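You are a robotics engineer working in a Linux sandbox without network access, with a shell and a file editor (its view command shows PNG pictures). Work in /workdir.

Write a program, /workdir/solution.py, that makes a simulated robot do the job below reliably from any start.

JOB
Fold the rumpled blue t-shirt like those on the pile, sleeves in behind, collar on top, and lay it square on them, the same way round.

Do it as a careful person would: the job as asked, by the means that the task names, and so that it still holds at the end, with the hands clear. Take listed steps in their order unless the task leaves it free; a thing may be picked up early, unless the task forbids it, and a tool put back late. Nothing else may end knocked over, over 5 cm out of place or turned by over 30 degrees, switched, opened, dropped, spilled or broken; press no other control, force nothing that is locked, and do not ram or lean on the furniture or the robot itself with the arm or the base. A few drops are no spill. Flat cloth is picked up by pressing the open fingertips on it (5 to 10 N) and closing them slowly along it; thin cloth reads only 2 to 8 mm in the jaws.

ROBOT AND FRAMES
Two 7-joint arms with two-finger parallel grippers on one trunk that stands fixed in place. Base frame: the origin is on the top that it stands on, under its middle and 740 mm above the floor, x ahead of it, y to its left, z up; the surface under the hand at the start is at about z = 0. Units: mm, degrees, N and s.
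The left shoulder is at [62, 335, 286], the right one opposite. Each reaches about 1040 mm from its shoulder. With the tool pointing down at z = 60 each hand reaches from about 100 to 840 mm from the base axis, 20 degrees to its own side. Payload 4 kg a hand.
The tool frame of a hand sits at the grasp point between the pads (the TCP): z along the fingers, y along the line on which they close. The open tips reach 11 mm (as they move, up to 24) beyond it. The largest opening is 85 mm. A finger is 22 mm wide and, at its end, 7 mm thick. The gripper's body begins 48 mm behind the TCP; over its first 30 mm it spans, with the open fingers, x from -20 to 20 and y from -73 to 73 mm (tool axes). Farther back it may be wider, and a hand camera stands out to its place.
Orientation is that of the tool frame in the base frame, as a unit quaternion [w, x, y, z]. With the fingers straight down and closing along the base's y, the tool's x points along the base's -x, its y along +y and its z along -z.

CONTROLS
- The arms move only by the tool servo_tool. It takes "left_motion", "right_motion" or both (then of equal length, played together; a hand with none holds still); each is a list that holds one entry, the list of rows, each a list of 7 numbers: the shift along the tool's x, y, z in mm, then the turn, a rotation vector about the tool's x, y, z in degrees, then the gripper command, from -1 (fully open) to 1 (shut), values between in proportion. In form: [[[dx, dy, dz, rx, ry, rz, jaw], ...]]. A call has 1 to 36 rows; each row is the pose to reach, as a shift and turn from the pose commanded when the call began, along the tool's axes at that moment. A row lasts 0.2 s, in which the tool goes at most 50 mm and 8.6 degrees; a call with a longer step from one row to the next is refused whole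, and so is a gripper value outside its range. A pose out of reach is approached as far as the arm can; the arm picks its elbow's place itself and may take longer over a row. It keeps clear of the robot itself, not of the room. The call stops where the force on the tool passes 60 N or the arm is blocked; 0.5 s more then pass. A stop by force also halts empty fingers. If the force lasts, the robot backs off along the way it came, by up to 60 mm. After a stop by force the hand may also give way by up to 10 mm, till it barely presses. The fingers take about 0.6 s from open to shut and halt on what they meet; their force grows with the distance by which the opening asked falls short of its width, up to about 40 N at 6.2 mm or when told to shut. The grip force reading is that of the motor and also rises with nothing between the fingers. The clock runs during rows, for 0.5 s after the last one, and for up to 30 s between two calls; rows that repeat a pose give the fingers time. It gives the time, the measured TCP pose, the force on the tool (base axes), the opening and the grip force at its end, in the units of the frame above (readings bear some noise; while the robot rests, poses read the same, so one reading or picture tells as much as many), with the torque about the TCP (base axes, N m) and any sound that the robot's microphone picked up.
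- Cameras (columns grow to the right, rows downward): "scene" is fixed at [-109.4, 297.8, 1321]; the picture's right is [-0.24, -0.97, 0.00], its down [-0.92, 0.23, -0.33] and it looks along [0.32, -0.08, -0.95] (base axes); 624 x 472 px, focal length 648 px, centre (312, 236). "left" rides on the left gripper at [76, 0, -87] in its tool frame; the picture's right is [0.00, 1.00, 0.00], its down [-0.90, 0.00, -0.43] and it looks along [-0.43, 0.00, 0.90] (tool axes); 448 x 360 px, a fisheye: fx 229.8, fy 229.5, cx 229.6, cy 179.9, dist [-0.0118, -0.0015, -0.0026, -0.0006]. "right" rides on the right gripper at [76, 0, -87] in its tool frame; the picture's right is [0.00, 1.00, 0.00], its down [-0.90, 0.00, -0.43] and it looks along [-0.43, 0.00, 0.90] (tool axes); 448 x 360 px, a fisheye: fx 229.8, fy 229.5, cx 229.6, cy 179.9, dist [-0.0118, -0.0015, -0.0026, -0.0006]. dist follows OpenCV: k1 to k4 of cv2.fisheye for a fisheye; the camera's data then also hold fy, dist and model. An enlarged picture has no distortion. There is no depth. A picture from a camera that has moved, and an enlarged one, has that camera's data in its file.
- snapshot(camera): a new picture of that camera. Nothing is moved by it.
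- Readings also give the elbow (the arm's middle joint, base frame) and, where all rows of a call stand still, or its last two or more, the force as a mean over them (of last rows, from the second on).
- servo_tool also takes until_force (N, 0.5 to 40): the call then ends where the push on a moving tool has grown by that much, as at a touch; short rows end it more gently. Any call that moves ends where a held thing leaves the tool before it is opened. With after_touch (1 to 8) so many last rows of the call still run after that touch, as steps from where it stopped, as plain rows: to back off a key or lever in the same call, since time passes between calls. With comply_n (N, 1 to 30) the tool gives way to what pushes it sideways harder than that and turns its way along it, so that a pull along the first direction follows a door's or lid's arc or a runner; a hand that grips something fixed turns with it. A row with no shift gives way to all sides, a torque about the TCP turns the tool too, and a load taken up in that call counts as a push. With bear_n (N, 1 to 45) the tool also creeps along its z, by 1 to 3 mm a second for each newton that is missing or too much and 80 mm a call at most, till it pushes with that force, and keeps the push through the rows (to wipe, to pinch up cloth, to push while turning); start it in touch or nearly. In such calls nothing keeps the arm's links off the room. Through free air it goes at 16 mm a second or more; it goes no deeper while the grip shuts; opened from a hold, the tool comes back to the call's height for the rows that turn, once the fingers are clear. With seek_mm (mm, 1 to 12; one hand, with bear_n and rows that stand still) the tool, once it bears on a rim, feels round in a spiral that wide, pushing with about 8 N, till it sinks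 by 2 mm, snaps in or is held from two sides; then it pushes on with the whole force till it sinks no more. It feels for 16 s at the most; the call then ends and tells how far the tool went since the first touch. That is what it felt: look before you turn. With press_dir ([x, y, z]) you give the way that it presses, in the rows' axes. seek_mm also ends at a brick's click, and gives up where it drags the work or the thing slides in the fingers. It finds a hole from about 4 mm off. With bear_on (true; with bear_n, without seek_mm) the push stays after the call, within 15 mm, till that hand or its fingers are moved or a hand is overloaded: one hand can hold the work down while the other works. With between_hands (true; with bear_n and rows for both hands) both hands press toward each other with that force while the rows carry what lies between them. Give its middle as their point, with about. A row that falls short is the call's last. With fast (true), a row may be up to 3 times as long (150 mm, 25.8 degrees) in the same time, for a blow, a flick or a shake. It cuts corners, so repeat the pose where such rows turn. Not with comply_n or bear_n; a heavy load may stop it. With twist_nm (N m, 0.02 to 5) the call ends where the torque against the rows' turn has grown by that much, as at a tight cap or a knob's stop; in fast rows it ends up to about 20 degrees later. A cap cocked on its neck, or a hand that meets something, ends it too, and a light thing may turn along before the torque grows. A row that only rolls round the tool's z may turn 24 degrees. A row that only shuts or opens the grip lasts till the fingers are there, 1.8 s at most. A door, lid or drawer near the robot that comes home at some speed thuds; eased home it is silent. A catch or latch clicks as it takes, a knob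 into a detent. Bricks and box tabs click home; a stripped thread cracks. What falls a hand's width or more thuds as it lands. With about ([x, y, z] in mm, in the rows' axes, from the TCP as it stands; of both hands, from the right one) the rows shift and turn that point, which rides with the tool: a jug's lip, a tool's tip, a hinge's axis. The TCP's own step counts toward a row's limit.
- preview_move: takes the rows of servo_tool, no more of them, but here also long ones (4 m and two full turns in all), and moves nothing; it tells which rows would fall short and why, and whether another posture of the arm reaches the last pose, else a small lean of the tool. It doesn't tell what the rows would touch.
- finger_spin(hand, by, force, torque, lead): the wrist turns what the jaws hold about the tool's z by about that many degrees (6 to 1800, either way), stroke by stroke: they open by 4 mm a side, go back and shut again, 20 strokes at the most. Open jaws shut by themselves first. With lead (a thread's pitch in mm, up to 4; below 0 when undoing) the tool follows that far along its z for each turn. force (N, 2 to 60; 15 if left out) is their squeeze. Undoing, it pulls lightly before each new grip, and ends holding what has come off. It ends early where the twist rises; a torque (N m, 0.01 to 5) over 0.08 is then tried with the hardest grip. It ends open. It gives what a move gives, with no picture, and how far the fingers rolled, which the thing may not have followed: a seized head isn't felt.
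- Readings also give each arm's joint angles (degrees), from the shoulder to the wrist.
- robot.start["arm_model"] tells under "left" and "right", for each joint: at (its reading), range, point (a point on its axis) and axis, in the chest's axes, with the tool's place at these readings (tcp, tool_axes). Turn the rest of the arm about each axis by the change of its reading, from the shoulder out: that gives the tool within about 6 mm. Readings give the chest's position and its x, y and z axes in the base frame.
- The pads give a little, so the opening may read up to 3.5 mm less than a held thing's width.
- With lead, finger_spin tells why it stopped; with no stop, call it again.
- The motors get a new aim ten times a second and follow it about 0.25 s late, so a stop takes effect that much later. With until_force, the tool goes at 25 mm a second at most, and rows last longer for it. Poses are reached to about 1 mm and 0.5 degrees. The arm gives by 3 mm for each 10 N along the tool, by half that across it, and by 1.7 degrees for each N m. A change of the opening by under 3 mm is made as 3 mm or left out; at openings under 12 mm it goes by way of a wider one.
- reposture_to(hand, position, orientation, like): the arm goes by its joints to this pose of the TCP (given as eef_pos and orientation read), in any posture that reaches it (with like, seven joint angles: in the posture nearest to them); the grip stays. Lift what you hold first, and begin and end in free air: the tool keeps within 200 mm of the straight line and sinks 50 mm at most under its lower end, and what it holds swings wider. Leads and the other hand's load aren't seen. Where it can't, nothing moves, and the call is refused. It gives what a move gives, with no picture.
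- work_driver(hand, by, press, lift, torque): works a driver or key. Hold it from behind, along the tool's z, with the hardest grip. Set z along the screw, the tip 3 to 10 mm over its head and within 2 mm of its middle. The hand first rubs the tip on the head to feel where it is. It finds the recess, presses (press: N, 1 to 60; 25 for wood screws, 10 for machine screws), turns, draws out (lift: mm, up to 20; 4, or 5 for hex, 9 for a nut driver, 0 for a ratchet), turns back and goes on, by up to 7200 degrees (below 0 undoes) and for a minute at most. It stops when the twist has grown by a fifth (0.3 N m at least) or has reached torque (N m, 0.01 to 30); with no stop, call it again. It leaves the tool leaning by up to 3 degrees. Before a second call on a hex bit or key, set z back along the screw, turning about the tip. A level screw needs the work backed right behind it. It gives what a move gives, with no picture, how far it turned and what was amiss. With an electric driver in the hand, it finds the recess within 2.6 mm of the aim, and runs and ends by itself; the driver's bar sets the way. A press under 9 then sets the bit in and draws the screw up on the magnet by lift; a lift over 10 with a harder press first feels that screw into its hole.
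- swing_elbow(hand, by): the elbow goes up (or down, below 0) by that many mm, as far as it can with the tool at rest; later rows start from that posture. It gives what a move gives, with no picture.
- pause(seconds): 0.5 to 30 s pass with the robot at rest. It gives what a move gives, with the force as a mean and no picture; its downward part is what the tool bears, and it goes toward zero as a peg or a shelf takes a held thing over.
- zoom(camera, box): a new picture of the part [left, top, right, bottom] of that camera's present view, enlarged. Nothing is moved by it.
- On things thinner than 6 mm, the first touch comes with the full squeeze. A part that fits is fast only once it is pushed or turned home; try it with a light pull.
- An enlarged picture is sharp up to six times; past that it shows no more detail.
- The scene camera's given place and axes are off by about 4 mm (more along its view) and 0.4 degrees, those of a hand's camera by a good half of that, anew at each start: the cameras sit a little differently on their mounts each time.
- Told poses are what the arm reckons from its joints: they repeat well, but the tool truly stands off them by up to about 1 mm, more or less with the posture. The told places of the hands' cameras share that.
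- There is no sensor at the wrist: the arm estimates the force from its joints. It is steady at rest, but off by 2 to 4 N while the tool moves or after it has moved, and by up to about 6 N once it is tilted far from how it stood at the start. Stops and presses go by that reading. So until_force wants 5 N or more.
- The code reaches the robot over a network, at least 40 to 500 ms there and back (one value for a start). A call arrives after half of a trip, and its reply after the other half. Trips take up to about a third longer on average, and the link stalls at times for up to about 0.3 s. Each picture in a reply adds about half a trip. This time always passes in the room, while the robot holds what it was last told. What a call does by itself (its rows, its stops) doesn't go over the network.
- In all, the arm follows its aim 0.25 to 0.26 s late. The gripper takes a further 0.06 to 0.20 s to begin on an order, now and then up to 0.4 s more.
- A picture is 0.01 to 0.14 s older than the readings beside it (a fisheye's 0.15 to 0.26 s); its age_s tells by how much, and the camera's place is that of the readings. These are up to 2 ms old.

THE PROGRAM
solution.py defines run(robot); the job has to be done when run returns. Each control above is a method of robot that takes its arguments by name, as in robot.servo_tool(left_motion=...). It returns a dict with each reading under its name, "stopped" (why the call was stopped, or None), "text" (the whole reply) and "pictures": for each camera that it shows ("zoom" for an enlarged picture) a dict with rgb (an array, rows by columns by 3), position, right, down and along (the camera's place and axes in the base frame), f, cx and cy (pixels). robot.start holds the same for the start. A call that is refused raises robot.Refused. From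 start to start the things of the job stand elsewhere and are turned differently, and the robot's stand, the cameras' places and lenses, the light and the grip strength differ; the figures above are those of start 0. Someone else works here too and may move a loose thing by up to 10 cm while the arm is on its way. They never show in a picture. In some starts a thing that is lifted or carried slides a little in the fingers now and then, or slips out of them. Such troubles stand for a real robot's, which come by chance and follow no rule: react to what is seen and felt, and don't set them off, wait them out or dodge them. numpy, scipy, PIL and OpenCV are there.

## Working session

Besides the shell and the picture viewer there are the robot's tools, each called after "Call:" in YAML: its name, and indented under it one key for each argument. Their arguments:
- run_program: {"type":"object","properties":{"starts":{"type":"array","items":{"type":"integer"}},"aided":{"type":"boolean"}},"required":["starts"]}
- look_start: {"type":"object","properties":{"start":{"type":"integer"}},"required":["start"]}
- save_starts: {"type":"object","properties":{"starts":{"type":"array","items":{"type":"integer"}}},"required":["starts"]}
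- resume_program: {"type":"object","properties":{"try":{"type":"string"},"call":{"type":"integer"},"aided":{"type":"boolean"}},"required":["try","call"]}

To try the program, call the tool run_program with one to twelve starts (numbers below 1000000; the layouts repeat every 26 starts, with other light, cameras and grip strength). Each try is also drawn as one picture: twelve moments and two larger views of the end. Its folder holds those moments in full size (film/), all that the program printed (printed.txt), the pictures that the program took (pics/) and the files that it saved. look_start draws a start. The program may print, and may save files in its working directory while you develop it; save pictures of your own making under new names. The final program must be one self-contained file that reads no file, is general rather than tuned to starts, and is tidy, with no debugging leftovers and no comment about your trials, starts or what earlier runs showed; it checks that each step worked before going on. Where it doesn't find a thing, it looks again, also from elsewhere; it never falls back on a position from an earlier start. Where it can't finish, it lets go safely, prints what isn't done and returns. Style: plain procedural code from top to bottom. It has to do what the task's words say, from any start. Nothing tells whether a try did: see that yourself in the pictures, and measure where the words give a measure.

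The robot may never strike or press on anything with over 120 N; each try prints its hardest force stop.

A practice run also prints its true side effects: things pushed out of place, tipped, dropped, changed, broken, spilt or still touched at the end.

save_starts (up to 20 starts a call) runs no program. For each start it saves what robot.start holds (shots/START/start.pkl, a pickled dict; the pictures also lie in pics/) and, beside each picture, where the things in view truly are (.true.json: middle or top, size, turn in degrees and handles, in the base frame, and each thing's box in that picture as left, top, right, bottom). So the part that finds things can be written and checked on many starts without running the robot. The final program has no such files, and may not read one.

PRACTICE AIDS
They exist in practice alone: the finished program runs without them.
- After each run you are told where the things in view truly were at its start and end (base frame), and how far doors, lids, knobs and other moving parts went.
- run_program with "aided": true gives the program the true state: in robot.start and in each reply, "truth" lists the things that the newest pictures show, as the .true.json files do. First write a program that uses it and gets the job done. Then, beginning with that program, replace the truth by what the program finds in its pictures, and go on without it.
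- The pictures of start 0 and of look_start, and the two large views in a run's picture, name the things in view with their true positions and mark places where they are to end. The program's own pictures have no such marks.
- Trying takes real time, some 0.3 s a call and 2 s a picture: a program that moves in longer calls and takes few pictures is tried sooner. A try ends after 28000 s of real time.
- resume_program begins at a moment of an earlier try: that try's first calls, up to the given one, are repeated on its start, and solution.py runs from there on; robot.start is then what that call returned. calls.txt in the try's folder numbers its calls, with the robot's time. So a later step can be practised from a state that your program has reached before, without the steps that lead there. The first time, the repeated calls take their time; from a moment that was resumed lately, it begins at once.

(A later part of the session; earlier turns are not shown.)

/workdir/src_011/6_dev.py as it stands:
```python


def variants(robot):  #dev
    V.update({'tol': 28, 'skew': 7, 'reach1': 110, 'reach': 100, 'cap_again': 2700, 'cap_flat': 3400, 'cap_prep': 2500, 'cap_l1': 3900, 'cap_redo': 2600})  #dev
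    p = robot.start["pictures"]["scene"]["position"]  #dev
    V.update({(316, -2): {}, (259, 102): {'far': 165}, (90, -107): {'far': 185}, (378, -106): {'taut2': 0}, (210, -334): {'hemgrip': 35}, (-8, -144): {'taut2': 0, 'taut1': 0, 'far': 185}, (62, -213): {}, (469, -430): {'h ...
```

```bash
cd /workdir; cat src/5_job.py; cat src/6_dev.py
```

```text
# ------------------------------------------------------------------ the steps of the job

def glance(stands):
    """Pictures from hands at (degrees outward, radius, yaw outward)."""
    move(leg({hand: aim(rig["base"][hand] + radius * turn(out * OUTWARD[hand]), LOOK_Z, yaw * OUTWARD[hand], OPEN, 0j)
              for hand, (out, radius, yaw) in stands.items()}, 100), leg({}, rows=2))
    return [photo(hand) for hand in stands]


def survey():
    """Find the table, the bench beside it, the pile and roughly the shirt."""
    unwind(0)
    pictures = []
    for out, radius in ((30, 380), (-15, 380), (75, 380), (160, 330)):
        if "pile" in world:
            break
        pictures += glance(dict.fromkeys(HANDS, (out, radius, out)))
        if out < 75:
            continue
        for hand in HANDS:
            if out < 90 and rig["dazzled"][OTHER[hand]] and not rig["dazzled"][hand]:
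                pictures += glance({hand: (-65, 560, 0)})
        clear = [picture for picture in pictures if not glaring(picture)]
        views = [plan_view(picture, 0) for picture in (clear if len(clear) > 3 else pictures)]
        world["table"] = find_table(views)
        world["on_table"] = inside(world["table"], PLAN) > 0
        world["bench"] = find_bench([plan_view(picture, BENCH_Z) for picture in clear or pictures])
        log("table", fr(world["table"][0]), ri(world["table"][1:]), "bench", fr(world["bench"][0]), ri(world["bench"][1:]))  #dev
        cloth = np.any([view["cloth"] for view in views], axis=0) & world["on_table"]
        printed = np.any([opened(view["print"], 3) for view in views], axis=0) & world["on_table"]
        for centre in patches(printed) + (patches(opened(cloth, 21)) if out > 90 else []):
            if "pile" not in world:
                locate_pile(centre)
    if "pile" not in world:
        raise RuntimeError("I can't find the pile")
    loose = opened(cloth & (inside(pile_box(), PLAN) < -40), 21)
    if not loose.any():
        raise RuntimeError("I can't find the shirt")
    return PLAN[loose]


def locate_pile(centre):
    for _ in range(2):
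        frame = find_pile(view_of(centre + 230 * turn(np.arange(0, 360, 45)), PILE_Z - 5), centre)
        if frame:
            world["pile"] = frame
            if abs(pile_box()[0][0] - centre) < 60:
                return
            centre = pile_box()[0][0]


def ring(points, margin=30):
    """A few points round a set of points."""
    ways = turn(np.arange(0, 360, 30))
    return points[np.argmax((points / ways[:, None]).real, axis=1)] + margin * ways


def see_shirt(points):
    """A view of the loose shirt, which is expected at points."""
    for _ in range(3):
        view = find_shirt(view_of(ring(points)))
        if view["pile_moved"]:
            log("PILE MOVED")  #dev
            locate_pile(pile_box()[0][0])
            view = find_shirt(view)
        if not view["shirt"].any():
            points = PLAN[world["on_table"] & (PLAN.real > 50) & (room(PLAN) > 100)]
            continue
        cut = ndimage.binary_dilation(view["shirt"]) & ~view["seen"] & (inside(world["table"], PLAN) > 0)
        if cut.sum() * CELL < 200 or find_print(view, view["shirt"]) or find_yoke(view)[0]:
            break
        points = np.r_[PLAN[view["shirt"]], PLAN[cut] + 0.3 * (PLAN[cut] - PLAN[view["shirt"]].mean())]
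    return view


def take_heap(view):
    """Take a heap by its top. Tells the hand."""
    eye = complex(*view["eye"][:2])
    centre = eye + 0.9 * (PLAN[view["shirt"]].mean() - eye)
    hand = min(HANDS, key=lambda h: strain(h, centre, 190) + 15 * (h == world["sleeve_hand"]))
    log("heap", hand, ri(centre))  #dev
    move(leg({hand: aim(centre, 240, heading(hand, centre), OPEN, 0j), OTHER[hand]: rest(OTHER[hand])}, 100),
         leg({hand: aim(z=130)}, 60), leg({hand: aim(z=72)}, 25), leg({hand: aim(gap=20)}, rows=2), leg({hand: aim(gap=SHUT)}))
    check_hold(hand)
    return hand


def take_corner(view, target=None, wished=None):
    """Pinch a corner of a shirt that lies anyhow, if it can be near target and with the wished hand. Tells the hand."""
    centre, cloth = PLAN[view["shirt"]].mean(), view["shirt"] | ~view["known"]
    depth = depth_in(cloth)
    rim = PLAN[view["shirt"] & (depth > 12) & (depth < 16)]
    cost = 3 * crowding(rim, 25) + 3 * by_bench(rim, 15) + 500 * sample(ndimage.uniform_filter(cloth.astype(np.float32), 45), rim)
    cost += -0.3 * abs(rim - centre) if target is None else 1.5 * abs(rim - target)
    cost += sum(3 * over(60, abs(rim - point)) for point in world["tried"][-3:])
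    costs = {hand: cost + 2 * strain(hand, rim, 250, 750) + 150 * (hand == OTHER.get(wished)) for hand in HANDS}
    hand = min(HANDS, key=lambda h: costs[h].min())
    point = rim[np.argmin(costs[hand])]
    world["tried"].append(point)
    log("corner", hand, ri(point), target is not None and ri(target), wished)  #dev
    move(leg({OTHER[hand]: rest(OTHER[hand])}, 100))
    pinch({hand: point}, {hand: any_closing(hand, point, 1j * (point - centre))})
    return hand


def trail(holder, top, first=()):
    """Hang the shirt from one hand and lay its lowest part on the table.

    Tells the tip of that tail, the way in which it was drawn, and the length that hung.
    """
    taker, run, sink = OTHER[holder], 430, 310

    def cost(frame):
        total = sum(crowding(place(frame, s), 120) for s in (30, 110, 190)) + crowding(place(frame, 300), 60) + crowding(place(frame, run), 20) / 2
        total = total + 3 * sum(strain(taker, place(frame, s), 300, 690) for s in (20, 190)) + sum(by_bench(place(frame, s), 90) for s in (0, run)) / 2
        total = total + 3 * sum(strain(holder, place(frame, s), 250, 720) for s in (0, run / 2, run))
        total = total + 3 * clash({taker: place(frame, 190), holder: place(frame, run)})
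        return total + 0.1 * abs(place(frame, run) - rig["base"][holder]) + 0.1 * abs(frame[0] - rig["base"][taker]) + 0.03 * abs(frame[0] - spot(holder))

    frame, worst = best_frame(cost)
    log("trail", holder, fr(frame), "cost %.0f" % worst)  #dev
    rig["busy"] = place(frame, np.array([0, run / 2, run]))
    _, stand = look(place(frame, mesh([-70, 260], [-110, 110])), hands=[taker])
    start = frame[0]
    legs = [*first, leg({holder: aim(z=max(rig["state"][holder][2], 200))}, 60),
            leg({holder: aim(start, min(top + 80, 800), heading(holder, start), lean=0j), taker: stand}, 80), leg({}, rows=2)]
    for _ in range(3):
        move(*legs, *[leg({holder: aim(place(frame, share * run), top - share * sink)}, 55) for share in (0, 0.25, 0.5, 0.75, 1)])
        check_hold(holder)
        points = local(frame, PLAN[find_shirt(plan_view(photo(taker)))["shirt"]])
        points = points[(abs(points.imag) < 200) & (points.real > -200)]
        landing = np.min(points.real, initial=run)
        length = top - landing * sink / run
        log("tail top %.0f landing %.0f" % (top, landing))  #dev
        if landing < -50 and top < 700:
            top = min(top + 250, 790)
        elif landing > 220:
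            top = max(length + 50 if landing < 330 else top - 230, sink + 90)
        else:
            tip = points[np.argmin(points.real)]
            return place(frame, points[abs(points - tip) < 32].mean()), frame[1], length
        legs = [leg({holder: aim(start, min(top + 60, 800))}, 80), leg({}, rows=2)]
    raise RuntimeError("no tail of the shirt shows on the table")


def tauten(grips, most):
    """Draw the hands apart till the cloth between them pulls. Tells the grips, as far apart as they then are."""
    span = abs(spot("left") - spot("right"))
    move(pair_leg(spanned(spots(), span + most), rig["state"]["left"][2], 5), until_force=6)
    check_hold(*HANDS)
    log("taut %.0f from %.0f, grips %.0f" % (abs(spot("left") - spot("right")) - 5, span, abs(grips["left"] - grips["right"])))  #dev
    return spanned(grips, abs(spot("left") - spot("right")) - 5)


def lift(shift, z):
    """Raise what both hands have pinched, toward the bulk of the cloth."""
    move(leg(both(z=60), 35), pair_leg({hand: spot(hand) + shift for hand in HANDS}, z, 60))
    check_hold(*HANDS)


def carry(*legs):
    """Move the hanging shirt and let it come to rest."""
    move(*legs, leg({}, rows=3))
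    check_hold(*HANDS)
    photo("scene")  #dev


def laying(frame, grips, path):
    """Legs that take the grips through a path of (offset in the frame, z)."""
    return [pair_leg(placed(frame, grips, offset), z) for offset, z in path]


def lay(legs):
    move(*legs, leg(both(gap=36), rows=2))
    draw_out(HANDS)


def plan_spread(half, sleeve_hand):
    """Where to lay a shirt that hangs by a sleeve and a hem corner, so that its shoulders can be taken.

    Tells the cost, the frame of the held line at the end, and each hand's side in it.
    """
    neck_line = np.array([-110 + 344j, -239 + 280j, -330 + 166j, -363 + 24j])
    shoulders = np.array([-150 + 310j, -345 + 75j])

    def cost(frame, side):
        grips = apart(side * half)
        total = 1.5 * path_cost(frame, grips, [-SPREAD_RUN], [-180, 0])
        total = total + sum(overhang(point, 0) for point in placed(frame, grips).values())
        total = total + sum(2 * overhang(place(frame, point), most) for most, points in
                            ((-100, [0]), (0, [-200j, 200j]), (150, mesh([-380], [-250, 250])), (150, mesh([-SPREAD_RUN], [-130, 130]))) for point in points)
        total = total + swept_cost(frame, -SPREAD_RUN, 0, half, 85) + 120 * over(frame[1].real)
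        for hand in HANDS:
            shape = (lambda p: p) if side * OUTWARD[hand] > 0 else np.conj
            bad = sum(crowding(place(frame, point), 45) for point in shape(neck_line)) + sum(by_bench(place(frame, point), 25) for point in shape(shoulders))
            bad = bad + 2 * either_way(*(place(frame, point) for point in shape(shoulders)), 280, 720)
            total = total + (1.0 if hand == sleeve_hand else 0.25) * np.minimum(bad, 250 + 0.1 * bad)
        return total

    (frame, worst), side = min(((best_frame(lambda f: cost(f, side)), side) for side in (1, -1)), key=lambda option: option[0][1])
    return worst, frame, side


def spread(hang, sleeve_hand):
    """Draw the shirt taut between the hands and lay it down. Tells the stage and where it lies."""
    worst, frame, side = plan_spread(hang / 2 - 20, sleeve_hand)
    log("spread", sleeve_hand, fr(frame), side, "cost %.0f" % worst)  #dev
    slack, wider = (placed(frame, apart(side * span / 2), 170 - SPREAD_RUN) for span in (hang - 170, hang - 110))
    low = min(HANDS, key=lambda hand: rig["state"][hand][2])
    move(leg({low: aim(z=150)}, 60), leg({hand: aim(point, 560, heading(hand, point)) for hand, point in slack.items()}, 70, paired=True),
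         pair_leg(wider, 560, 30))
    check_hold(*HANDS)
    grips = tauten(apart(side), 190)
    photo("scene")  #dev
    lay(laying(frame, grips, ((-SPREAD_RUN, 510), (5 - SPREAD_RUN, 470), (-SPREAD_RUN / 2, 255), (0, 40))))
    world["sleeve_end"] = place(frame, grips[sleeve_hand]), sleeve_hand
    return "spread", place(frame, mesh([-430, -50], [grip.imag for grip in grips.values()]))


def shake_out(holder, top, sleeve_hand):
    """Pass the lowest point from hand to hand till a sleeve and the far corner of the hem are held, and lay the shirt out."""
    first, passed = (), False
    for _ in range(6):
        tip, way, length = trail(holder, top, first)
        taker = OTHER[holder]
        log("tip", ri(tip), "hang %.0f" % length)  #dev
        try:
            pinch({taker: tip}, {taker: any_closing(taker, tip, 1j * way)})
        except RuntimeError:
            let_go([taker])
            first = ()
            continue
        if length > 640 and holds(holder) and passed:
            return spread(length, sleeve_hand)
        first = [leg({holder: aim(gap=OPEN), taker: aim(z=70)}, rows=3),
                 leg({holder: aim(spot(holder) + 30 * way, max(rig["state"][holder][2] + 60, 330)), taker: aim(z=200)}, 70)]
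        holder, top, passed = taker, 790, True
    raise RuntimeError("the shirt doesn't hang out")


def shoulder_grips(frame, edges, up):
    """Where each hand takes a shoulder, on the table and in the frame of the shirt face up, and the cost of reaching there.

    The farther out the shoulders are taken, the flatter the shirt hangs; but the edge has to lie straight up to there.
    """
    pattern = top_edge(np.arange(NECK_HALF, SLEEVE_HALF, 1.0))
    pattern = np.interp(CELL * np.arange(edges.shape[1]), np.cumsum(abs(np.diff(pattern, prepend=pattern[0]))), pattern)
    at = np.flatnonzero((pattern.imag > 110) & (pattern.imag < WIDE_GRIP + 2))[::-3]
    bend = over(np.maximum.accumulate(abs(pattern - pattern[0]) - abs(edges - edges[:, :1]), axis=1)[:, at + 4], 4)
    on_table, in_frame = edges[:, at] - 13 * frame[1], pattern[at] - 13
    single = crowding(on_table, 15) + by_bench(on_table, 5) + 4 * bend - 0.5 * in_frame.imag
    options = []
    for hands in (HANDS, HANDS[::-1]):
        reach = pair_cost(dict(zip(hands, (on_table[0][:, None], on_table[1]))), 230, 770)
        cost = reach + single[0][:, None] + single[1]
        i, j = np.unravel_index(np.argmin(cost), cost.shape)
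        grips = dict(zip(hands, (in_frame[i].conj(), in_frame[j]) if up else (in_frame[i], in_frame[j].conj())))
        options.append((cost[i, j] + 0.25 * world["flat"][np.sign(grips["left"].imag)], dict(zip(hands, (on_table[0, i], on_table[1, j]))),
                        grips, reach[i, j] + (crowding(on_table, 15) + by_bench(on_table, 5))[[0, 1], [i, j]].sum()))
    return min(options, key=lambda option: option[0])[1:]


def plan_flat(grips):
    """Where to lay the shirt flat from these grips, so that its chest shows and its waist can be taken."""
    def cost(frame):
        total = path_cost(frame, grips, [-FLAT_RUN], [-180, 0])
        total = total + np.minimum(*(2.5 * pinch_cost(placed(frame, apart(side * 205), -WAIST_LINE), frame[1], 25)
                                     + 0.5 * world["doubled"][side] for side in (1, -1)))
        total = total + sum(crowding(place(frame, p), 30) for p in mesh([-150, -240], [-100, 100]))
        total = total + 0.3 * sum(crowding(place(frame, p), 15) for p in (73j, -73j, *mesh([-300, -400], [-SHIRT_HALF, 0, SHIRT_HALF])))
        total = total + sum(overhang(place(frame, p), 90) for p in mesh([-60, -FLAT_RUN - 40], [-SHIRT_HALF, SHIRT_HALF]))
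        total = total + sum(by_bench(place(frame, p), -50) for p in mesh([-FLAT_RUN - 110], [-SHIRT_HALF, 0, SHIRT_HALF]))
        total = total + 0.3 * pile_cost(frame, -SHIRT_LENGTH, -40, SHIRT_HALF, 10)
        return total + swept_cost(frame, 40 - SHIRT_LENGTH, -60, SHIRT_HALF, 55) + 0.1 * swept_cost(frame, -290, -150, SLEEVE_HALF, 50)

    return best_frame(cost)


def lay_flat(view, frame, points, grips):
    """Hang the shirt by its shoulders and lay it flat, face up."""
    middle, gap = sum(points.values()) / 2, 44
    closings = {hand: any_closing(hand, point, frame[1]) for hand, point in points.items()}
< truncated lines 283-292 >
...grips, 70 + over(abs(grips["left"] - grips["right"]), abs(points["left"] - points["right"])))
    carry(pair_leg(placed(goal, grips, -run), 690, 60))
    log("run", run)  #dev
    lay(laying(goal, grips, ((-run, 40 + 0.85 * run), (-run / 2, 40 + 0.42 * run), (0, 35))))
    world["laid"] = goal
    return "flat", place(goal, mesh([10, -450], [-250, 250]))


def side_grips(side, collar_hand, length=FOLD_LENGTH):
    """The two places on a side fold by which the doubled shirt is carried; the one at the collar takes the hem too."""
    hem = 2 * length - SHIRT_LENGTH + 6
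    return {collar_hand: 1j * side * NEAR_LINE - max(hem, 55) - V.get("hemgrip", 25), OTHER[collar_hand]: 1j * side * NEAR_LINE + 22 - length}


def to_pile(pile, grips):
    """The legs that carry the doubled shirt over the pile, and those that lay its far side outward and its front back over that.

    A hand that can't reach the far edge waits above while the cloth rolls out to it.
    """
    inward, span = -1j * np.sign(grips["left"].imag), abs(grips["left"] - grips["right"])
    width, sleeve = NEAR_LINE + V.get("far", FAR_LINE), SLEEVE_HALF - V.get("far", FAR_LINE)
    ways = np.arange(width + 1)
    reach = {hand: ways[abs(place(pile, grips[hand] + ways * inward) - rig["base"][hand]) < 1040].max(initial=0) for hand in HANDS}
    short = max(min(reach.values()), width - sleeve)

    def at(way, z, step=35):
        return pair_leg(spanned({hand: place(pile, grips[hand] + min(way, reach[hand]) * inward) for hand in HANDS}, span), PILE_Z + z, step)

    path = [(way, 2 * width - 27 - way) for way in sorted({width - sleeve, short, width})] + [(short, short - 27)] * int(short < width)
    return ([pair_leg(gate, width + sleeve + 30) for gate in gates(placed(pile, grips, NEAR_LINE * inward))] + [at(width - sleeve, width + sleeve + 25, 40)],
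            [at(*point) for point in path + [(NARROW / 2 + 15, 40), (NARROW / 2, 25)]])


def weigh_side(side, collar_hand):
    """The cost of laying the shirt on the pile by that side fold and with that hand at the collar."""
    grips = side_grips(side, collar_hand)
    legs, ends = sum(to_pile(world["pile"], grips), []), placed(world["pile"], grips)
    now = {hand: np.nan_to_num(goal) for hand, goal in legs[0][0].items()}
    for hand, point in spots(now).items():
        now[hand][3] = heading(hand, point) + wrist_turn(hand, point, 1j * (spots(now)["left"] - spots(now)["right"]), spin_to(spots(now), ends)[hand])
    paths, worst = rows_of(now, legs[1:])
    radii = np.array([abs(ends[hand] - rig["base"][hand]) for hand in HANDS])
    lean = sum(np.hypot(*paths[hand][-1, 5:]) for hand in HANDS)
    return worst + clash(spots(now)) + 0.4 * lean + (over(radii, 900) + 0.08 * over(radii, 600)).sum()


def side_options(frame, margin=0):
    """For each side fold and each hand at the collar: the cost of carrying from frame to the pile."""
    costs = {}
    for option, cost in world["sides"].items():
        start, end = placed(frame, side_grips(*option)), placed(world["pile"], side_grips(*option))
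        for hand, spin in spin_to(start, end).items():
            cost = cost + over(abs(wrist_turn(hand, start[hand], 1j * frame[1], spin) + spin), 150)
        costs[option] = cost + pinch_cost(start, 1j * frame[1], margin) + 0.3 * over(abs(swing(start, end)), 90)
    return costs


def waist_grips(frame, edges):
    """Where each hand takes the flat shirt on the line of the fold, and the cost of reaching there."""
    across = edges[:, None] - np.arange(SHIRT_HALF - WIDE_GRIP, 110, 8)
    in_frame = 1j * across * [[1], [-1]]
    on_table = place(frame, in_frame - WAIST_LINE)
    options = []
    for hands in (HANDS, HANDS[::-1]):
        reach = pinch_cost(dict(zip(hands, (on_table[0][:, None], on_table[1]))), frame[1], 0)
        cost = reach - 0.4 * np.add.outer(*across) + 0.25 * world["doubled"][OUTWARD[hands[0]]]
        best = np.unravel_index(np.argmin(cost), cost.shape)
        options.append((cost[best], dict(zip(hands, on_table[[0, 1], best])), dict(zip(hands, in_frame[[0, 1], best])), reach[best]))
    return min(options, key=lambda option: option[0])[1:]


def plan_doubled(grips):
    """Where to lay the doubled shirt from these grips, so that a side fold can be taken."""
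    def cost(frame):
        total = path_cost(frame, grips, [70], [-100, -210, 25 - WAIST_LINE])
        total = total + 2.5 * np.minimum.reduce(list(side_options(frame, 20).values()))
        total = total + sum(crowding(place(frame, p), 35) for p in mesh([-150, -220, -FOLD_LENGTH], [-100, 100]))
        total = total + 0.3 * sum(crowding(place(frame, p), 20) for p in (73j, -73j, *mesh([-90, -230, -FOLD_LENGTH], [-SHIRT_HALF, SHIRT_HALF])))
        total = total + 0.5 * pile_cost(frame, -FOLD_LENGTH, -20, SHIRT_HALF, 20)
        total = total + sum(overhang(place(frame, p), 70) for p in mesh([70, -FOLD_LENGTH], [-SHIRT_HALF, SHIRT_HALF]))
        return total + swept_cost(frame, -FOLD_LENGTH, 50, SHIRT_HALF, 55) + 0.1 * swept_cost(frame, -290, -100, SLEEVE_HALF, 50)

    return best_frame(cost)


def fold_length(frame, points, grips):
    """Hang the flat shirt by its waist and lay it down doubled, with its hem behind."""
    goal, worst = plan_doubled(grips)
    hang = WAIST_LINE - NARROW / 2
    log("length fold", fr(frame), ri(list(points.values())), ri(list(grips.values())), "to", fr(goal), "cost %.0f" % worst)  #dev
    pinch(points, dict.fromkeys(HANDS, frame[1]), goals=placed(goal, grips, -hang))
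    lift(0, hang + 70)
    grips = tauten(grips, 40)
    carry(pair_leg(placed(goal, grips, 65), hang + 90, 55))
    lay(laying(goal, grips, ((70, hang + 35), (-hang / 2, hang / 2 - 15), (15 - hang, 25), (-hang, 20))))
    world["laid"] = goal
    return "doubled", place(goal, mesh([20, -FOLD_LENGTH - 20], [-280, 280]))


def fold_sides(frame, length):
    """Hang the doubled shirt by one side fold and lay it on the pile with both sides behind."""
    locate_pile(pile_box()[0][0])
    costs = side_options(frame)
    side, collar_hand = min(costs, key=costs.get)
    grips = side_grips(side, collar_hand, length)
    pile = place(world["pile"], (length - FOLD_LENGTH) / 2 + V.get("along", 3)), world["pile"][1]
    log("side fold", fr(frame), side, collar_hand, "cost %.0f" % min(costs.values()), ri(list(placed(frame, grips).values())), "to", fr(pile), ri(list(placed(pile, grips).values())))  #dev
    pinch(placed(frame, grips), dict.fromkeys(HANDS, 1j * frame[1]), goals=placed(pile, grips))
    lift(-200j * side * frame[1], NEAR_LINE + SLEEVE_HALF + 40)
    grips = tauten(grips, 24)
    rig["gates"] = gates(placed(pile, grips, -1j * side * NEAR_LINE))
    there, down = to_pile(pile, grips)
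    carry(*there)
    lay(down)
    come_back()
    return "piled", place(pile, mesh([0, -FOLD_LENGTH], [-FOLD_HALF, FOLD_HALF]))


def put_down():
    """Lower whatever is held to a free part of the table and let go. Tells where."""
    free = PLAN[::8, ::8].ravel()
    centre = free[np.argmin(crowding(free, 260) + sum(strain(hand, free, 300, 650) for hand in HANDS))]
    for attempt in range(4):
        try:
            if attempt or max(inside(world["bench"], point) for point in spots().values()) > -BENCH_GAP:
                move(leg({hand: aim(spot(hand) + 40 * unit(centre - spot(hand)), rig["state"][hand][2] + 40) for hand in HANDS}, 20))
            come_back()
            for hand in sorted(HANDS, key=lambda hand: (holds(hand), rig["state"][hand][2])):
                if holds(hand) and not holds(OTHER[hand]):
                    move(leg({hand: aim(z=max(rig["state"][hand][2], 700))}))
                    move(leg({OTHER[hand]: rest(OTHER[hand])}, 80), leg({hand: aim(centre, 760, heading(hand, centre), lean=0j)}, 60),
                         leg({}, rows=3), leg({hand: aim(z=120)}, 60))
                let_go([hand], NARROW)
            break
        except RuntimeError as trouble:
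            print("Stopped while putting the shirt down:", trouble)
    return centre + mesh([-250, 250], [-250, 250])


def start_over(stage, view, frame):
    """Take the shirt up where the shaking has the best chance, and shake it out."""
    cap("again")  #dev
    points = PLAN[view["shirt"]]
    if world.pop("heap", False) and len(points) * CELL ** 2 < HEAP_AREA and abs(points - points.mean()).max() < 230:
        holder = take_heap(view)
        return shake_out(holder, 520, OTHER[holder])
    if frame:
        holder = take_corner(view, place(frame, top_edge(300 * world["sleeve_side"])), world["sleeve_hand"])
    elif stage == "spread":
        holder = take_corner(view, world["sleeve_end"][0], OTHER[world["sleeve_end"][1]])
        return shake_out(holder, 790, world["sleeve_end"][1])
    else:
        holder = take_corner(view)
    return shake_out(holder, 790, holder)


def next_step(stage, view):
    """Do what the shirt's look calls for. Tells the new stage, and where the shirt then lies."""
    yoke, edges = find_yoke(view)
    chest, laid = find_print(view, view["shirt"]), world.pop("laid", None)
    if laid: log("expected", stage, fr(laid), *[f and (ri(local(laid, f[0])), round(bearing(f[1] / laid[1]))) for f in (yoke, chest)])  #dev
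    up = yoke and face_up(view, yoke)
    if chest and yoke and abs(chest[0] - yoke[0]) < 15:
        chest = (chest[0] + yoke[0]) / 2, unit(chest[1] + yoke[1])
    if stage == "doubled" and (chest or up):
        frame = chest or yoke
        length, skew = cross_fold(view, frame) or (FOLD_LENGTH, 0)
        sides = side_edges(view, frame, 300)
        log("lengths %.0f skew %.1f" % (length, skew), ri(sides))  #dev
        if abs(length - FOLD_LENGTH) < V.get("tol", 14) and abs(skew) < V.get("skew", 4) and sides.min() > V.get("side2", 200):
            return fold_sides((frame[0], frame[1] * turn(skew / 2)), length)
    if stage == "flat" and chest:
        sides = side_edges(view, chest, WAIST_LINE)
        points, grips, cost = waist_grips(chest, sides)
        log("waist", ri(sides), "cost %.0f" % cost)  #dev
        if sides.min() > V.get("side1", 175) and cost < 80:
            cap("l1")  #dev
            return fold_length(chest, points, grips)
    if yoke and stage != "doubled":
        points, grips, cost = shoulder_grips(yoke, edges, up)
        awkward = world["flat"][np.sign(grips["left"].imag)] > min(world["flat"].values()) + 300
        if stage == "spread":
            held = np.sign(local(yoke, world["sleeve_end"][0]).imag) * (1 if up else -1)
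            world["sleeve_side"] = -held if awkward else held
        log("shoulders cost %.0f" % cost, "awkward" * int(awkward), world["sleeve_side"])  #dev
        if cost < 90 and not awkward:
            cap("flat")  #dev
            return lay_flat(view, yoke, points, grips)
    return start_over(stage, view, chest or laid)


def take_off_pile():
    """Take the shirt that lies on the pile by a place in easy reach. Tells the hand."""
    points = place(world["pile"], mesh(np.arange(-60, -330, -20), np.arange(-100, 101, 20)))
    costs = {hand: strain(hand, points) + 0.1 * abs(points - place(world["pile"], -70 + 100j * world["sleeve_side"]))
             + 30 * (hand != world["sleeve_hand"]) for hand in HANDS}
    hand = min(HANDS, key=lambda h: costs[h].min())
    point = points[np.argmin(costs[hand])]
    log("off pile", hand, ri(point))  #dev
    move(leg({OTHER[hand]: rest(OTHER[hand])}, 100))
    pinch({hand: point}, {hand: any_closing(hand, point, world["pile"][1])}, PILE_Z + 12)
    move(leg({hand: aim(z=790)}, 50))
    return hand


def lies_square(points):
    """Whether the folded shirt lies square on the pile, with nothing sticking out."""
    points = ring(points, 40)
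    view = view_of(points, PILE_Z + 15)
    photo("scene")  #dev
    chest = find_print(view, inside(pile_box(), PLAN) > -40)
    log("final", chest and (ri(local(world["pile"], chest[0])), round(bearing(chest[1] / world["pile"][1]), 1)))  #dev
    hand = min(HANDS, key=lambda h: abs(spot(h) - complex(*view["eye"][:2])))  #dev
    stand, out = spot(hand), turn(rig["state"][hand][3])  #dev
    for shift in (0, 70j + 40, -70j + 40):  #dev
        if shift: move(leg({hand: aim(stand + shift * out)}), leg({}, rows=2))  #dev
        c, r, _ = pixels(photo(hand), points, PILE_Z + 15)  #dev
        rig["robot"].zoom(camera=hand, box=[max(0, int(c.min())), max(0, int(r.min())), min(447, int(c.max())), min(359, int(r.max()))])  #dev
        rig["n"] += 1; log(" ", rig["n"], "zoom", hand)  #dev
    return bool(chest) and abs(chest[0] - world["pile"][0]) < 22 and abs(bearing(chest[1] / world["pile"][1])) < 5


def cap(name):  #dev
    if time.time() - rig["t0"] > V.get("cap_" + name, 1e9): raise TimeoutError("CAP")  #dev


def weigh_hands():
    """Which hand had better hold which side in each step, with the pile where it is."""
    world["sleeve_hand"] = min(HANDS, key=lambda hand: plan_spread(350, hand)[0] + 60 * (hand == "right"))
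    sides = {(side, hand): weigh_side(side, hand) for side in (1, -1) for hand in HANDS}
    world["sides"] = {option: 12 * (cost - min(sides.values())) for option, cost in sides.items()}
    world["doubled"] = {side: plan_doubled(apart(side * WIDE_GRIP))[1] for side in (1, -1)}
    world["flat"] = {side: plan_flat(apart(side * 205, -80))[1] for side in (1, -1)}
    log("weighed", world["sleeve_hand"], *[{k: int(v) for k, v in d.items()} for d in (sides, world["doubled"], world["flat"])])  #dev


def job():
    stage, points = "rumpled", survey()
    weigh_hands()
    for _ in range(30):
        try:
            if stage == "piled":
                if lies_square(points):
                    return
                cap("redo")  #dev
                holder = take_off_pile()
                stage, points = shake_out(holder, 790, holder)
            view = see_shirt(points)
            photo("scene")  #dev
            if not view["shirt"].any():
                print("Not done: I can't find the shirt.")
                return
            unwind(20)
            stage, points = next_step(stage, view)
        except RuntimeError as trouble:
            log("TROUBLE", trouble)  #dev
            stage, points = "rumpled", put_down()


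def run(robot):
    rig.update(robot=robot, reading=robot.start, state={}, sent={}, base={}, gates=[], dazzled=dict.fromkeys(HANDS, False))
    rig.update(t0=time.time(), n=0); world.clear(); variants(robot)  #dev
    world.update(heap=True, tried=[], sleeve_side=1)
    for hand in HANDS:
        base = np.add(robot.start["arm_model"][hand]["point"][0], robot.start["chest position"])
        rig["base"][hand], rig["state"][hand] = complex(*base[:2]), aim(yaw=0, gap=OPEN)
        resync(hand)
    try:
        job()
    except Exception:  #dev
        log(traceback.format_exc()); print("EXC", traceback.format_exc()[-100:])  #dev


def variants(robot):  #dev
    V.update({'cap_again': 3000})  #dev
    p = robot.start["pictures"]["scene"]["position"]  #dev
    V.update({}.get((round(float(p[0])), round(float(p[1]))), {})); log(V)  #dev
```

```bash
cd /workdir; grep -n "def lay_flat" -A 24 src/5_job.py
```

```text
279:def lay_flat(view, frame, points, grips):
280-    """Hang the shirt by its shoulders and lay it flat, face up."""
281-    middle, gap = sum(points.values()) / 2, 44
282-    closings = {hand: any_closing(hand, point, frame[1]) for hand, point in points.items()}
283-    shifts = {hand: closings[hand] * ((middle - point) / abs(middle - point) / closings[hand]).real * gap / 2 for hand, point in points.items()}
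284-    grips = {hand: point - 1j * np.sign(point.imag) * (3 + abs(shifts[hand])) for hand, point in grips.items()}
285-    goal, worst = plan_flat(grips)
286-    log("lay flat", fr(frame), "up" if face_up(view, frame) else "down", ri(list(points.values())), ri(list(grips.values())), "to", fr(goal), "cost %.0f" % worst)  #dev
287-    run = max(run for run in range(FLAT_RUN, 681, 20) if run == FLAT_RUN or (
288-        pair_cost(placed(goal, grips, -run)) + swept_cost(goal, -run - 50, -FLAT_RUN - 50, SHIRT_HALF, 60) < 20
289-        and not overhang(place(goal, mesh([-run - 50], [-200, 200])), 70).any()))
290-    pinch(points, closings, goals=placed(goal, grips), gap=gap, shifts=shifts)
291-    lift(0.6 * (PLAN[view["shirt"]].mean() - middle), 450)
292-    grips = tauten(grips, 70 + over(abs(grips["left"] - grips["right"]), abs(points["left"] - points["right"])))
293-    carry(pair_leg(placed(goal, grips, -run), 690, 60))
294-    log("run", run)  #dev
295-    lay(laying(goal, grips, ((-run, 40 + 0.85 * run), (-run / 2, 40 + 0.42 * run), (0, 35))))
296-    world["laid"] = goal
297-    return "flat", place(goal, mesh([10, -450], [-250, 250]))
298-
299-
300-def side_grips(side, collar_hand, length=FOLD_LENGTH):
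301-    """The two places on a side fold by which the doubled shirt is carried; the one at the collar takes the hem too."""
302-    hem = 2 * length - SHIRT_LENGTH + 6
303-    return {collar_hand: 1j * side * NEAR_LINE - max(hem, 55) - V.get("hemgrip", 25), OTHER[collar_hand]: 1j * side * NEAR_LINE + 22 - length}
```

```bash
cd /workdir; for f in ed.py lanes.py lg.sh seq.py spr.py real.py flat.py plans.py; do echo "=== $f"; cat tools/$f; done; ls runs | tail -40
```

```text
=== ed.py
H,M,SEE,P,J=['/workdir/src/'+x for x in('1_head.py','2_move.py','3_see.py','4_plan.py','5_job.py')]
def sub(f,a,b,n=1):
    s=open(f).read(); assert s.count(a)>=1,(f,a); assert n!=1 or s.count(a)==1,(f,a,s.count(a)); open(f,'w').write(s.replace(a,b))
def cut(f,a,b,new):
    s=open(f).read(); i=s.index(a); j=s.index(b,i+1) if b else len(s); open(f,'w').write(s[:i]+new+s[j:])
=== lanes.py
# writes src/6_dev.py from a dict start -> variant
import pickle,sys
def write(base,lanes):
    T={}
    for i,v in lanes.items():
        p=pickle.load(open(f'/workdir/shots/{i}/start.pkl','rb'))['pictures']['scene']['position']; T[(round(float(p[0])),round(float(p[1])))]=v
    assert len(T)==len(lanes)
    open('/workdir/src/6_dev.py','w').write(f'''

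def variants(robot):  #dev
    V.update({base!r})  #dev
    p = robot.start["pictures"]["scene"]["position"]  #dev
    V.update({T!r}.get((round(float(p[0])), round(float(p[1]))), {{}})); log(V)  #dev
''')
=== lg.sh
#!/bin/sh
r=$1; shift
for s in "$@"; do echo "=== $s"; grep -v "^  [0-9]* \(t \|snap\|zoom\)" /workdir/runs/${r}_start$s/log.txt | grep -v "^pile\|^ends\|^table\|^tail\|^{\|^Traceback\|^  File\|^    \|^trail\|^weighed\|^run\|^Timeout\|^$" | grep -v "OFF.*\[\]\|as was asked" | uniq | cut -c1-170; done
=== seq.py
# seq.py RUN starts... : plan views of every look at the shirt, one row a start
import sys; sys.path[:0]=['/workdir/tools']
from looks import *
def looks(d):
    L=open(d+'/log.txt').read().split('\n'); fs={c:sorted(glob.glob(d+f'/pics/*_{c}.png'))[1:] for c in('left','right','scene')}; k={c:0 for c in fs}; out=[]; last=None
    for j,l in enumerate(L):
        m=re.match(r'\s+(\d+) snap (\w+)',l)
        if not m: continue
        c=m.group(2); f=fs[c][k[c]] if k[c]<len(fs[c]) else None; k[c]+=1
        if c!='scene': last=(f,int(m.group(1)))
        elif last and last[1]==int(m.group(1))-1:
            what=next((x for x in L[j+1:] if re.match('heap|corner|lay flat|length fold|side fold|final|Trace',x)),'end')
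            out.append((last[0],what.split()[0],last[1]))
    return out
if __name__=='__main__':
    rows=[]
    for i in sys.argv[2:]:
        rows.append([(draw(f,int(i),200,55 if w=='final' else 5,S.pile_box()[0][0] if 0 else (complex(*LAY[str(int(i)%26)]['pile'][0]) if w=='final' else None)),f'{i}.{n} {w}') for f,w,n in looks(f'/workdir/runs/{sys.argv[1]}_start{i}')[1:] if f])
    n=max(map(len,rows)); z=np.zeros((400,400,3),np.uint8)
    flat=[x for r in rows for x in r+[(z,'')]*(n-len(r))]
    mont([x[0] for x in flat],n,'/workdir/view/a.png',min(1,1900/400/n),[x[1] for x in flat])
=== spr.py
# spr.py RUN starts... : every spread, in the frame of the held line, from the picture that shows most
import sys; sys.path[:0]=['/workdir/tools']
from fin import *
def spreads(run,i):
    d=f'/workdir/runs/{run}_start{i}'; L=open(d+'/log.txt').read().split('\n'); fs={c:sorted(glob.glob(d+f'/pics/*_{c}.png'))[1:] for c in('left','right','scene')}; k={c:0 for c in fs}
    out=[]; cur=None; hangs=[]
    for l in L:
        m=re.match(r'tip \S+ hang (\d+)',l)
        if m: hangs.append(m[1])
        m=re.match(r'spread (\w+) \[(-?\d+),(-?\d+)\]@(-?[\d.]+) (-?1)',l)
        if m: cur=dict(i=i,hand=m[1],frame=(complex(int(m[2]),int(m[3])),S.turn(float(m[4]))),side=int(m[5]),pics=[],hangs=hangs,taut=0,what='end'); hangs=[]; out.append(cur)
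        m=re.match(r'taut (\d+)',l)
        if m and cur: cur['taut']=int(m[1])
        m=re.match(r'\s+(\d+) snap (\w+)',l)
        if m:
            c=m[2]; f=fs[c][k[c]] if k[c]<len(fs[c]) else None; k[c]+=1
            if cur and c!='scene' and f: cur['pics'].append(f); cur['n']=m[1]
            if cur and c=='scene' and not cur['pics']: cur['hang']=f
        if cur and re.match('corner|lay flat|heap|TROUBLE|sleeve|length fold',l): cur['what']=l.split()[0]; cur=None
    return [s for s in out if s['pics']]
if __name__=='__main__':
    ims=[];lab=[]
    for i in sys.argv[2:]:
        for s in spreads(sys.argv[1],i):
            f=(s['frame'][0],-s['frame'][1]); P=S.place(f,(480-np.arange(560))[:,None]+1j*(480-np.arange(960)))
            im=np.zeros((560,960,3),np.uint8)
            for fn in s['pics']:
                p=load(fn); c,r,seen=S.pixels(p,P,6); a=cv2.remap(np.ascontiguousarray(p['rgb'][...,::-1]),c,r,cv2.INTER_CUBIC); im[seen]=np.clip(a[seen]*1.25,0,255)
            for sg in(1,-1): cv2.circle(im,(480+sg*s['taut']//2,480),8,(0,0,255),2)
            ims.append(im); lab.append(f"{i}.{s['n']} {s['hand'][0]} {'/'.join(s['hangs'])} t{s['taut']} {s['what']}")
    mont(ims,5,'/workdir/view/a.png',0.4,lab)
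=== real.py
# run the program's perception on saved pictures
import sys,json,glob,os,numpy as np,cv2
sys.path[:0]=['/workdir/tools','/workdir']
import solution as S
from mont import mont
LAY=json.load(open('/workdir/tools/layouts.json')); LAY['10']['c']=[290,-180]
for i,p in json.load(open('/workdir/tools/piles.json')).items(): LAY[i]['pile']=p
OUT=[]
S.log=lambda *a: OUT.append(' '.join(map(str,a)))
def load(f):
    p=json.load(open(f[:-4]+'.json')); p={k:(np.array(v) if isinstance(v,list) else v) for k,v in p.items()}
    p['rgb']=cv2.imread(f)[:,:,::-1].copy(); return p
def setup(i):
    L=LAY[str(i%26)]; S.world.clear(); S.rig['dazzled']=dict(left=0,right=0); S.rig['base']={'left':60+330j,'right':60-330j}
    S.world['table']=((complex(*L['c']),S.turn(L['a'])),600,350); S.world['on_table']=S.inside(S.world['table'],S.PLAN)>0
    if L['pile']:
        d=S.turn(L['pile'][1]+90); S.world['pile']=(complex(*L['pile'][0])+186*d,d)
def planrgb(p,z=5):
    c,r,seen=S.pixels(p,S.PLAN,z); im=cv2.remap(p['rgb'],c,r,cv2.INTER_LINEAR)[:,:,::-1].copy(); im[~seen]//=3; return im
def px(pts):
    q=(np.asarray(pts)-S.CORNER)/S.CELL; return np.int32(np.stack([q.imag,q.real],-1)*16)
def line(im,pts,col,closed=False): cv2.polylines(im,[px(pts)],closed,col,1,cv2.LINE_AA,4)
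def crop(im,c,h=170):
    q=(c-S.CORNER)/S.CELL; return cv2.getRectSubPix(im,(2*h,2*h),(q.imag,q.real))[::-1,::-1].copy()
def outline(im,m,col):
    cs,_=cv2.findContours(m.astype(np.uint8),cv2.RETR_LIST,cv2.CHAIN_APPROX_NONE); cv2.drawContours(im,cs,-1,col,1)
if __name__=='__main__':
    ims=[];lab=[]
    for f in sys.argv[1:]:
        i=int(f.split('start')[1].split('/')[0]); setup(i); p=load(f); v=S.find_shirt(S.plan_view(p)); im=planrgb(p); OUT.clear()
        outline(im,v['shirt'],(0,255,0)); outline(im,v['print'],(0,0,255))
        ok=S.find_yoke(v)[0]; fr,ed=S.V['last']
        for e in ed: line(im,e,(0,255,255))
        print(i,OUT,ok is not None,fr and S.face_up(v,fr),fr and S.lengths(v,fr))
        ims.append(crop(im,S.PLAN[v['shirt']].mean())); lab.append(i)
    mont([cv2.resize(i,None,fx=1,fy=1,interpolation=cv2.INTER_CUBIC) for i in ims],4,'/workdir/view/a.png',1.0,lab)
=== flat.py
# flat.py RUN starts... : shoulders as pinched and the flat lay that came of it, in the shirt's frame
import sys; sys.path[:0]=['/workdir/tools']
from fin import *
import ast
ims=[];lab=[]
for i in sys.argv[2:]:
    d=f'/workdir/runs/{sys.argv[1]}_start{i}'; Ls=looks(d); T=open(d+'/log.txt').read()
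    ms=list(re.finditer(r'lay flat \[(-?\d+),(-?\d+)\]@(-?[\d.]+) (\w+) (\S+) (\S+) to \[(-?\d+),(-?\d+)\]@(-?[\d.]+)',T))
    ks=[k for k,x in enumerate(Ls) if x[1]=='lay']
    for m,k in zip(ms,ks):
        f=(complex(int(m[1]),int(m[2])),S.turn(float(m[3]))); g=(complex(int(m[7]),int(m[8])),S.turn(float(m[9])))
        im=framed(load(Ls[k][0]),f,6,380,100,660)
        for p in ast.literal_eval(m[5]):
            a=S.local(f,complex(*p)); cv2.circle(im,(int(380-a.imag),int(100-a.real)),11,(0,0,255),2)
        t=re.search(r'taut (\d+) from (\d+)',T[m.end():])
        ims.append(im); lab.append(f'{i}.{Ls[k][2]} {m[6]}')
        im=framed(load(Ls[k+1][0]),g,6,380,100,660) if k+1<len(Ls) else im*0
        ims.append(im); lab.append(f'{t[1]} from {t[2]}' if t else '')
mont(ims,6,'/workdir/view/a.png',0.43,lab)
=== plans.py
import sys,os; sys.path[:0]=['/workdir/tools','/workdir']
from lay import *
import time
os.chdir('/tmp'); open('log.txt','w')
shirt=np.r_[S.top_edge(np.linspace(-204,204,30)),-189+349j,-289+292j,-279+242j,-660+245j,-660-245j,-279-242j,-289-292j,-189-349j]
dbl=np.where(shirt.real<-364,-364+1j*shirt.imag,shirt)
def arrows(im,f,g,a,b,col):
    for h in g: cv2.arrowedLine(im,px(S.place(f,g[h]+a))[0].tolist(),px(S.place(f,g[h]+b))[0].tolist(),(255,0,255) if h=='left' else (0,170,170),1,tipLength=.05)
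ims=[];lab=[]
for i in sys.argv[1:]:
    t=time.time(); im=base(i); S.weigh_hands()
    r={h:S.plan_spread(350,h) for h in S.HANDS}; h=min(r,key=lambda h:r[h][0]); c,f,sd=r[h]
    sh=np.array([379j,-110+344j,-239+280j,-330+166j,-363+24j,-353-168j,-240-186j,-216-140j,-379j])
    poly(im,S.place(f,sh if sd*S.OUTWARD[h]>0 else sh.conj()),(0,0,255)); arrows(im,f,S.apart(350*sd),-S.SPREAD_RUN,0,0)
    ims.append(im); lab.append(f"{i} {h[0]} {r['left'][0]:.0f} {r['right'][0]:.0f}")
    for sg in (1,-1):
        im=base(i); g={'left':-80+210j*sg,'right':-80-210j*sg}; f,c=S.plan_flat(g); poly(im,S.place(f,shirt),(0,0,255)); arrows(im,f,g,-S.FLAT_RUN,0,0); ims.append(im); lab.append(f'{c:.0f}')
    for sg in (1,-1):
        im=base(i); g={'left':222j*sg,'right':-222j*sg}; f,c=S.plan_doubled(g); poly(im,S.place(f,dbl),(0,0,255)); arrows(im,f,g,70,-324,0); o=S.side_options(f); k=min(o,key=o.get)
        for hh,p in S.side_grips(*k).items():
            for ff in (f,S.world['pile']): cv2.circle(im,px(S.place(ff,p))[0].tolist(),4,(255,0,255) if hh=='left' else (0,170,170),-1)
        ims.append(im); lab.append(f'{c:.0f} {o[k]:.0f}')
    print(i,round(time.time()-t,1))
mont(ims,5,'/workdir/view/a.png',0.95,lab)
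013_start1
013_start14
013_start15
013_start18
013_start21
013_start23
013_start24
013_start3
013_start5
013_start6
013_start9
014_start0
014_start14
014_start15
014_start2
014_start21
014_start24
014_start3
014_start5
014_start9
015_start0
015_start14
015_start21
015_start23
015_start24
015_start3
015_start5
015_start9
016_start0
016_start1
016_start12
016_start2
016_start20
016_start21
016_start23
016_start4
016_start5
016_start6
016_start7
016_start9
```

```bash
cd /workdir; OMP_NUM_THREADS=1 python3 tools/spr.py 016 0 1 2 4 5 6 7 9 12 20 21 23; tools/lg.sh 016 0 1 2 | head -120
```

```text
=== 0
heap right [238,130]
tip [241,97] hang 413
tip [277,-65] hang 774
spread left [160,186]@172.5 -1 cost 0
taut 771 from 664, grips 2
yoke [394,456]@39.4 miss 3.0 next 8.7 filled 1.00 dip 12 chord 134 [[-27,-136],[-31,134]] 0
shoulders cost 0  -1.0
lay flat [394,456]@39.4 down [[485,237],[233,557]] [[-92,219],[-66,-183]] to [64,320]@163.0 cost 74
taut 465 from 412, grips 403
PILE MOVED
print [234,267]@162.4 868 [-18,17] [-89,88] 0.17
yoke [443,440]@87.9 miss 12.6 next 12.8 filled 1.00 dip 2 chord 149 [[-43,-136],[0,149]] [-184,193]
yoke [642,238]@-5.8 miss 11.5 next 11.6 filled 1.00 dip 2 chord 139 [[-2,-144],[-47,127]] [-401,-14]
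print [231,268]@162.1 912 [-19,18] [-89,88] 0.18
expected flat [64,320]@163.0 None None
corner left [210,528] [291,564] left
tip [218,-37] hang 769
tip [366,213] hang 783
spread left [162,194]@171.5 -1 cost 0
taut 775 from 674, grips 2
yoke [409,477]@36.5 miss 6.3 next 9.9 filled 1.00 dip 6 chord 116 [[-27,-128],[-20,129]] 0
shoulders cost 0  -1.0
lay flat [409,477]@36.5 down [[479,259],[264,587]] [[-92,219],[-66,-182]] to [64,320]@163.0 cost 74
taut 473 from 399, grips 401
PILE MOVED
yoke [162,416]@-172.5 miss 12.3 next 14.0 filled 0.65 dip 18 chord 119 [[-57,-106],[25,129]] [-55,213]
yoke [300,453]@62.4 miss 11.3 next 14.5 filled 0.87 dip 22 chord 152 [[24,-147],[-35,139]] [-238,-64]
yoke [95,37]@-159.6 miss 9.0 next 9.1 filled 0.98 dip 16 chord 92 [[-49,-103],[-55,96]] [-200,-114]
expected flat [64,320]@163.0 None None
corner left [215,500] [291,564] left
tip [276,31] hang 708
tip [363,203] hang 776
spread left [158,202]@170.5 -1 cost 0
taut 764 from 666, grips 2
PILE MOVED
yoke [406,460]@34.6 miss 4.8 next 7.2 filled 1.00 dip 17 chord 141 [[-28,-138],[-7,135]] 0
shoulders cost 0  -1.0
lay flat [406,460]@34.6 down [[473,231],[259,581]] [[-92,219],[-70,-189]] to [64,320]@163.0 cost 74
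taut 438 from 407, grips 408
PILE MOVED
print [219,278]@169.8 887 [-18,17] [-90,83] 0.27
yoke [87,348]@-167.7 miss 10.0 next 10.5 filled 1.00 dip 22 chord 101 [[-56,-96],[21,122]] [-127,106]
yoke [84,346]@-168.5 miss 10.4 next 10.6 filled 1.00 dip 22 chord 101 [[-54,-98],[21,122]] [-128,101]
print [215,276]@169.2 931 [-18,18] [-93,91] 0.29
expected flat [64,320]@163.0 None ('[17,16]', 6)
waist [246,176] cost 0
length fold [43,310]@169.2 [[344,26],[414,395]] [[0,223],[0,-153]] to [304,236]@131.5 cost 144
taut 409 from 374, grips 376
yoke [231,228]@140.5 miss 3.4 next 9.8 filled 1.00 dip 13 chord 146 [[-31,-139],[-25,143]] [-180,10]
print [357,116]@140.2 909 [-17,17] [-93,91] 0.22
expected doubled [304,236]@131.5 ('[42,60]', 9) ('[49,66]', 9)
lengths 392 skew -9.7 [246,213]
=== 1
heap right [173,-102]
tip [152,-92] hang 425
tip [383,-83] hang 755
spread left [286,-272]@-150.5 -1 cost 68
taut 825 from 645, grips 2
yoke [388,0]@71.7 miss 2.5 next 9.4 filled 1.00 dip 14 chord 123 [[-31,-129],[-30,129]] 0
shoulders cost 0  -1.0
lay flat [388,0]@71.7 down [[563,-149],[163,-22]] [[-92,220],[-92,-220]] to [176,-350]@-130.0 cost 170
taut 498 from 425, grips 439
print [264,-205]@-125.7 389 [-12,12] [-64,98] -0.18
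yoke [234,-288]@-127.1 miss 14.0 next 14.1 filled 1.00 dip 5 chord 127 [[-2,-138],[9,137]] [-100,-12]
yoke [338,-345]@-98.0 miss 11.5 next 14.1 filled 1.00 dip 14 chord 77 [[-41,-101],[-70,65]] [-134,-72]
print [265,-206]@-127.3 429 [-12,12] [-66,99] -0.19
expected flat [176,-350]@-130.0 None None
corner left [85,-25] [40,-45] left
tip [365,17] hang 718
tip [220,83] hang 766
spread left [282,-276]@-150.5 -1 cost 68
taut 777 from 654, grips 2
yoke [200,40]@60.4 miss 7.3 next 11.3 filled 0.96 dip 22 chord 91 [[0,-119],[-48,97]] 0
shoulders cost 0  -1.0
lay flat [200,40]@60.4 down [[382,-72],[80,34]] [[-92,216],[-47,-138]] to [60,-14]@162.5 cost 291
   steered 6 ['[0,-1]', '[0,0]']
taut 418 from 316, grips 357
   OFF left [32,-7,31] 6.8 ["right hand out of reach, approached as far as the arm can: row 25 (row 25: the arm would meet the robot's body; short by 4.0 mm and 1.0 degre
   OFF right [42,-16,31] 21.1 ["right hand out of reach, approached as far as the arm can: row 25 (row 25: the arm would meet the robot's body; short by 4.0 mm and 1.0 de
yoke [165,-210]@154.5 miss 11.4 next 11.9 filled 1.00 dip 18 chord 153 [[36,-142],[2,151]] [-119,-44]
yoke [166,-201]@155.3 miss 11.6 next 12.2 filled 1.00 dip 18 chord 152 [[36,-141],[9,149]] [-121,-34]
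expected flat [60,-14]@162.5 None None
corner left [200,110] [290,228] left
tip [342,-5] hang 705
tip [275,-18] hang 689
spread left [142,-158]@-178.0 -1 cost 48
taut 683 from 579, grips 2
yoke [397,-189]@20.0 miss 8.8 next 12.7 filled 0.96 dip 12 chord 127 [[-70,-88],[-15,136]] 0
yoke [395,-189]@20.3 miss 9.7 next 12.1 filled 0.96 dip 10 chord 122 [[-70,-87],[-13,134]] 0
=== 2
heap right [326,-381]
tip [337,-172] hang 464
tip [320,-276] hang 750
spread left [154,-354]@-169.0 -1 cost 61
taut 813 from 638, grips 2
yoke [411,-97]@43.3 miss 4.5 next 10.0 filled 1.00 dip 9 chord 130 [[-33,-128],[-31,132]] 0
shoulders cost 0  -1.0
lay flat [411,-97]@43.3 down [[497,-312],[234,-34]] [[-92,220],[-70,-190]] to [54,-336]@169.5 cost 19
taut 417 from 386, grips 410
print [220,-335]@171.3 910 [-18,17] [-87,87] 0.33
yoke [325,-135]@60.0 miss 11.1 next 11.7 filled 1.00 dip 12 chord 110 [[13,-129],[-25,124]] [-228,-25]
print [222,-337]@170.6 909 [-18,17] [-88,87] 0.33
yoke [203,-138]@118.9 miss 11.4 next 13.5 filled 1.00 dip 25 chord 143 [[-64,-102],[-53,120]] [-198,72]
print [220,-336]@170.9 916 [-18,17] [-88,87] 0.33
yoke [331,-138]@60.0 miss 9.8 next 11.8 filled 1.00 dip 13 chord 112 [[14,-129],[-23,126]] [-229,-18]
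print [220,-336]@170.9 916 [-18,17] [-88,87] 0.33
expected flat [54,-336]@169.5 None None
corner left [265,-115] [252,-68] left
tip [378,-131] hang 725
tip [368,-222] hang 705
spread left [202,-380]@-159.5 -1 cost 53
taut 760 from 595, grips 2
yoke [142,-272]@168.1 miss 9.2 next 10.7 filled 0.95 dip 16 chord 105 [[31,-117],[-36,118]] 0
yoke [143,-273]@166.8 miss 7.1 next 11.0 filled 0.95 dip 18 chord 107 [[32,-119],[-41,116]] 0
shoulders cost 19  1.0
lay flat [143,-273]@166.8 down [[157,-161],[200,-488]] [[-41,121],[-92,-208]] to [712,-86]@24.0 cost 135
taut 377 from 318, grips 332
PILE MOVED
```

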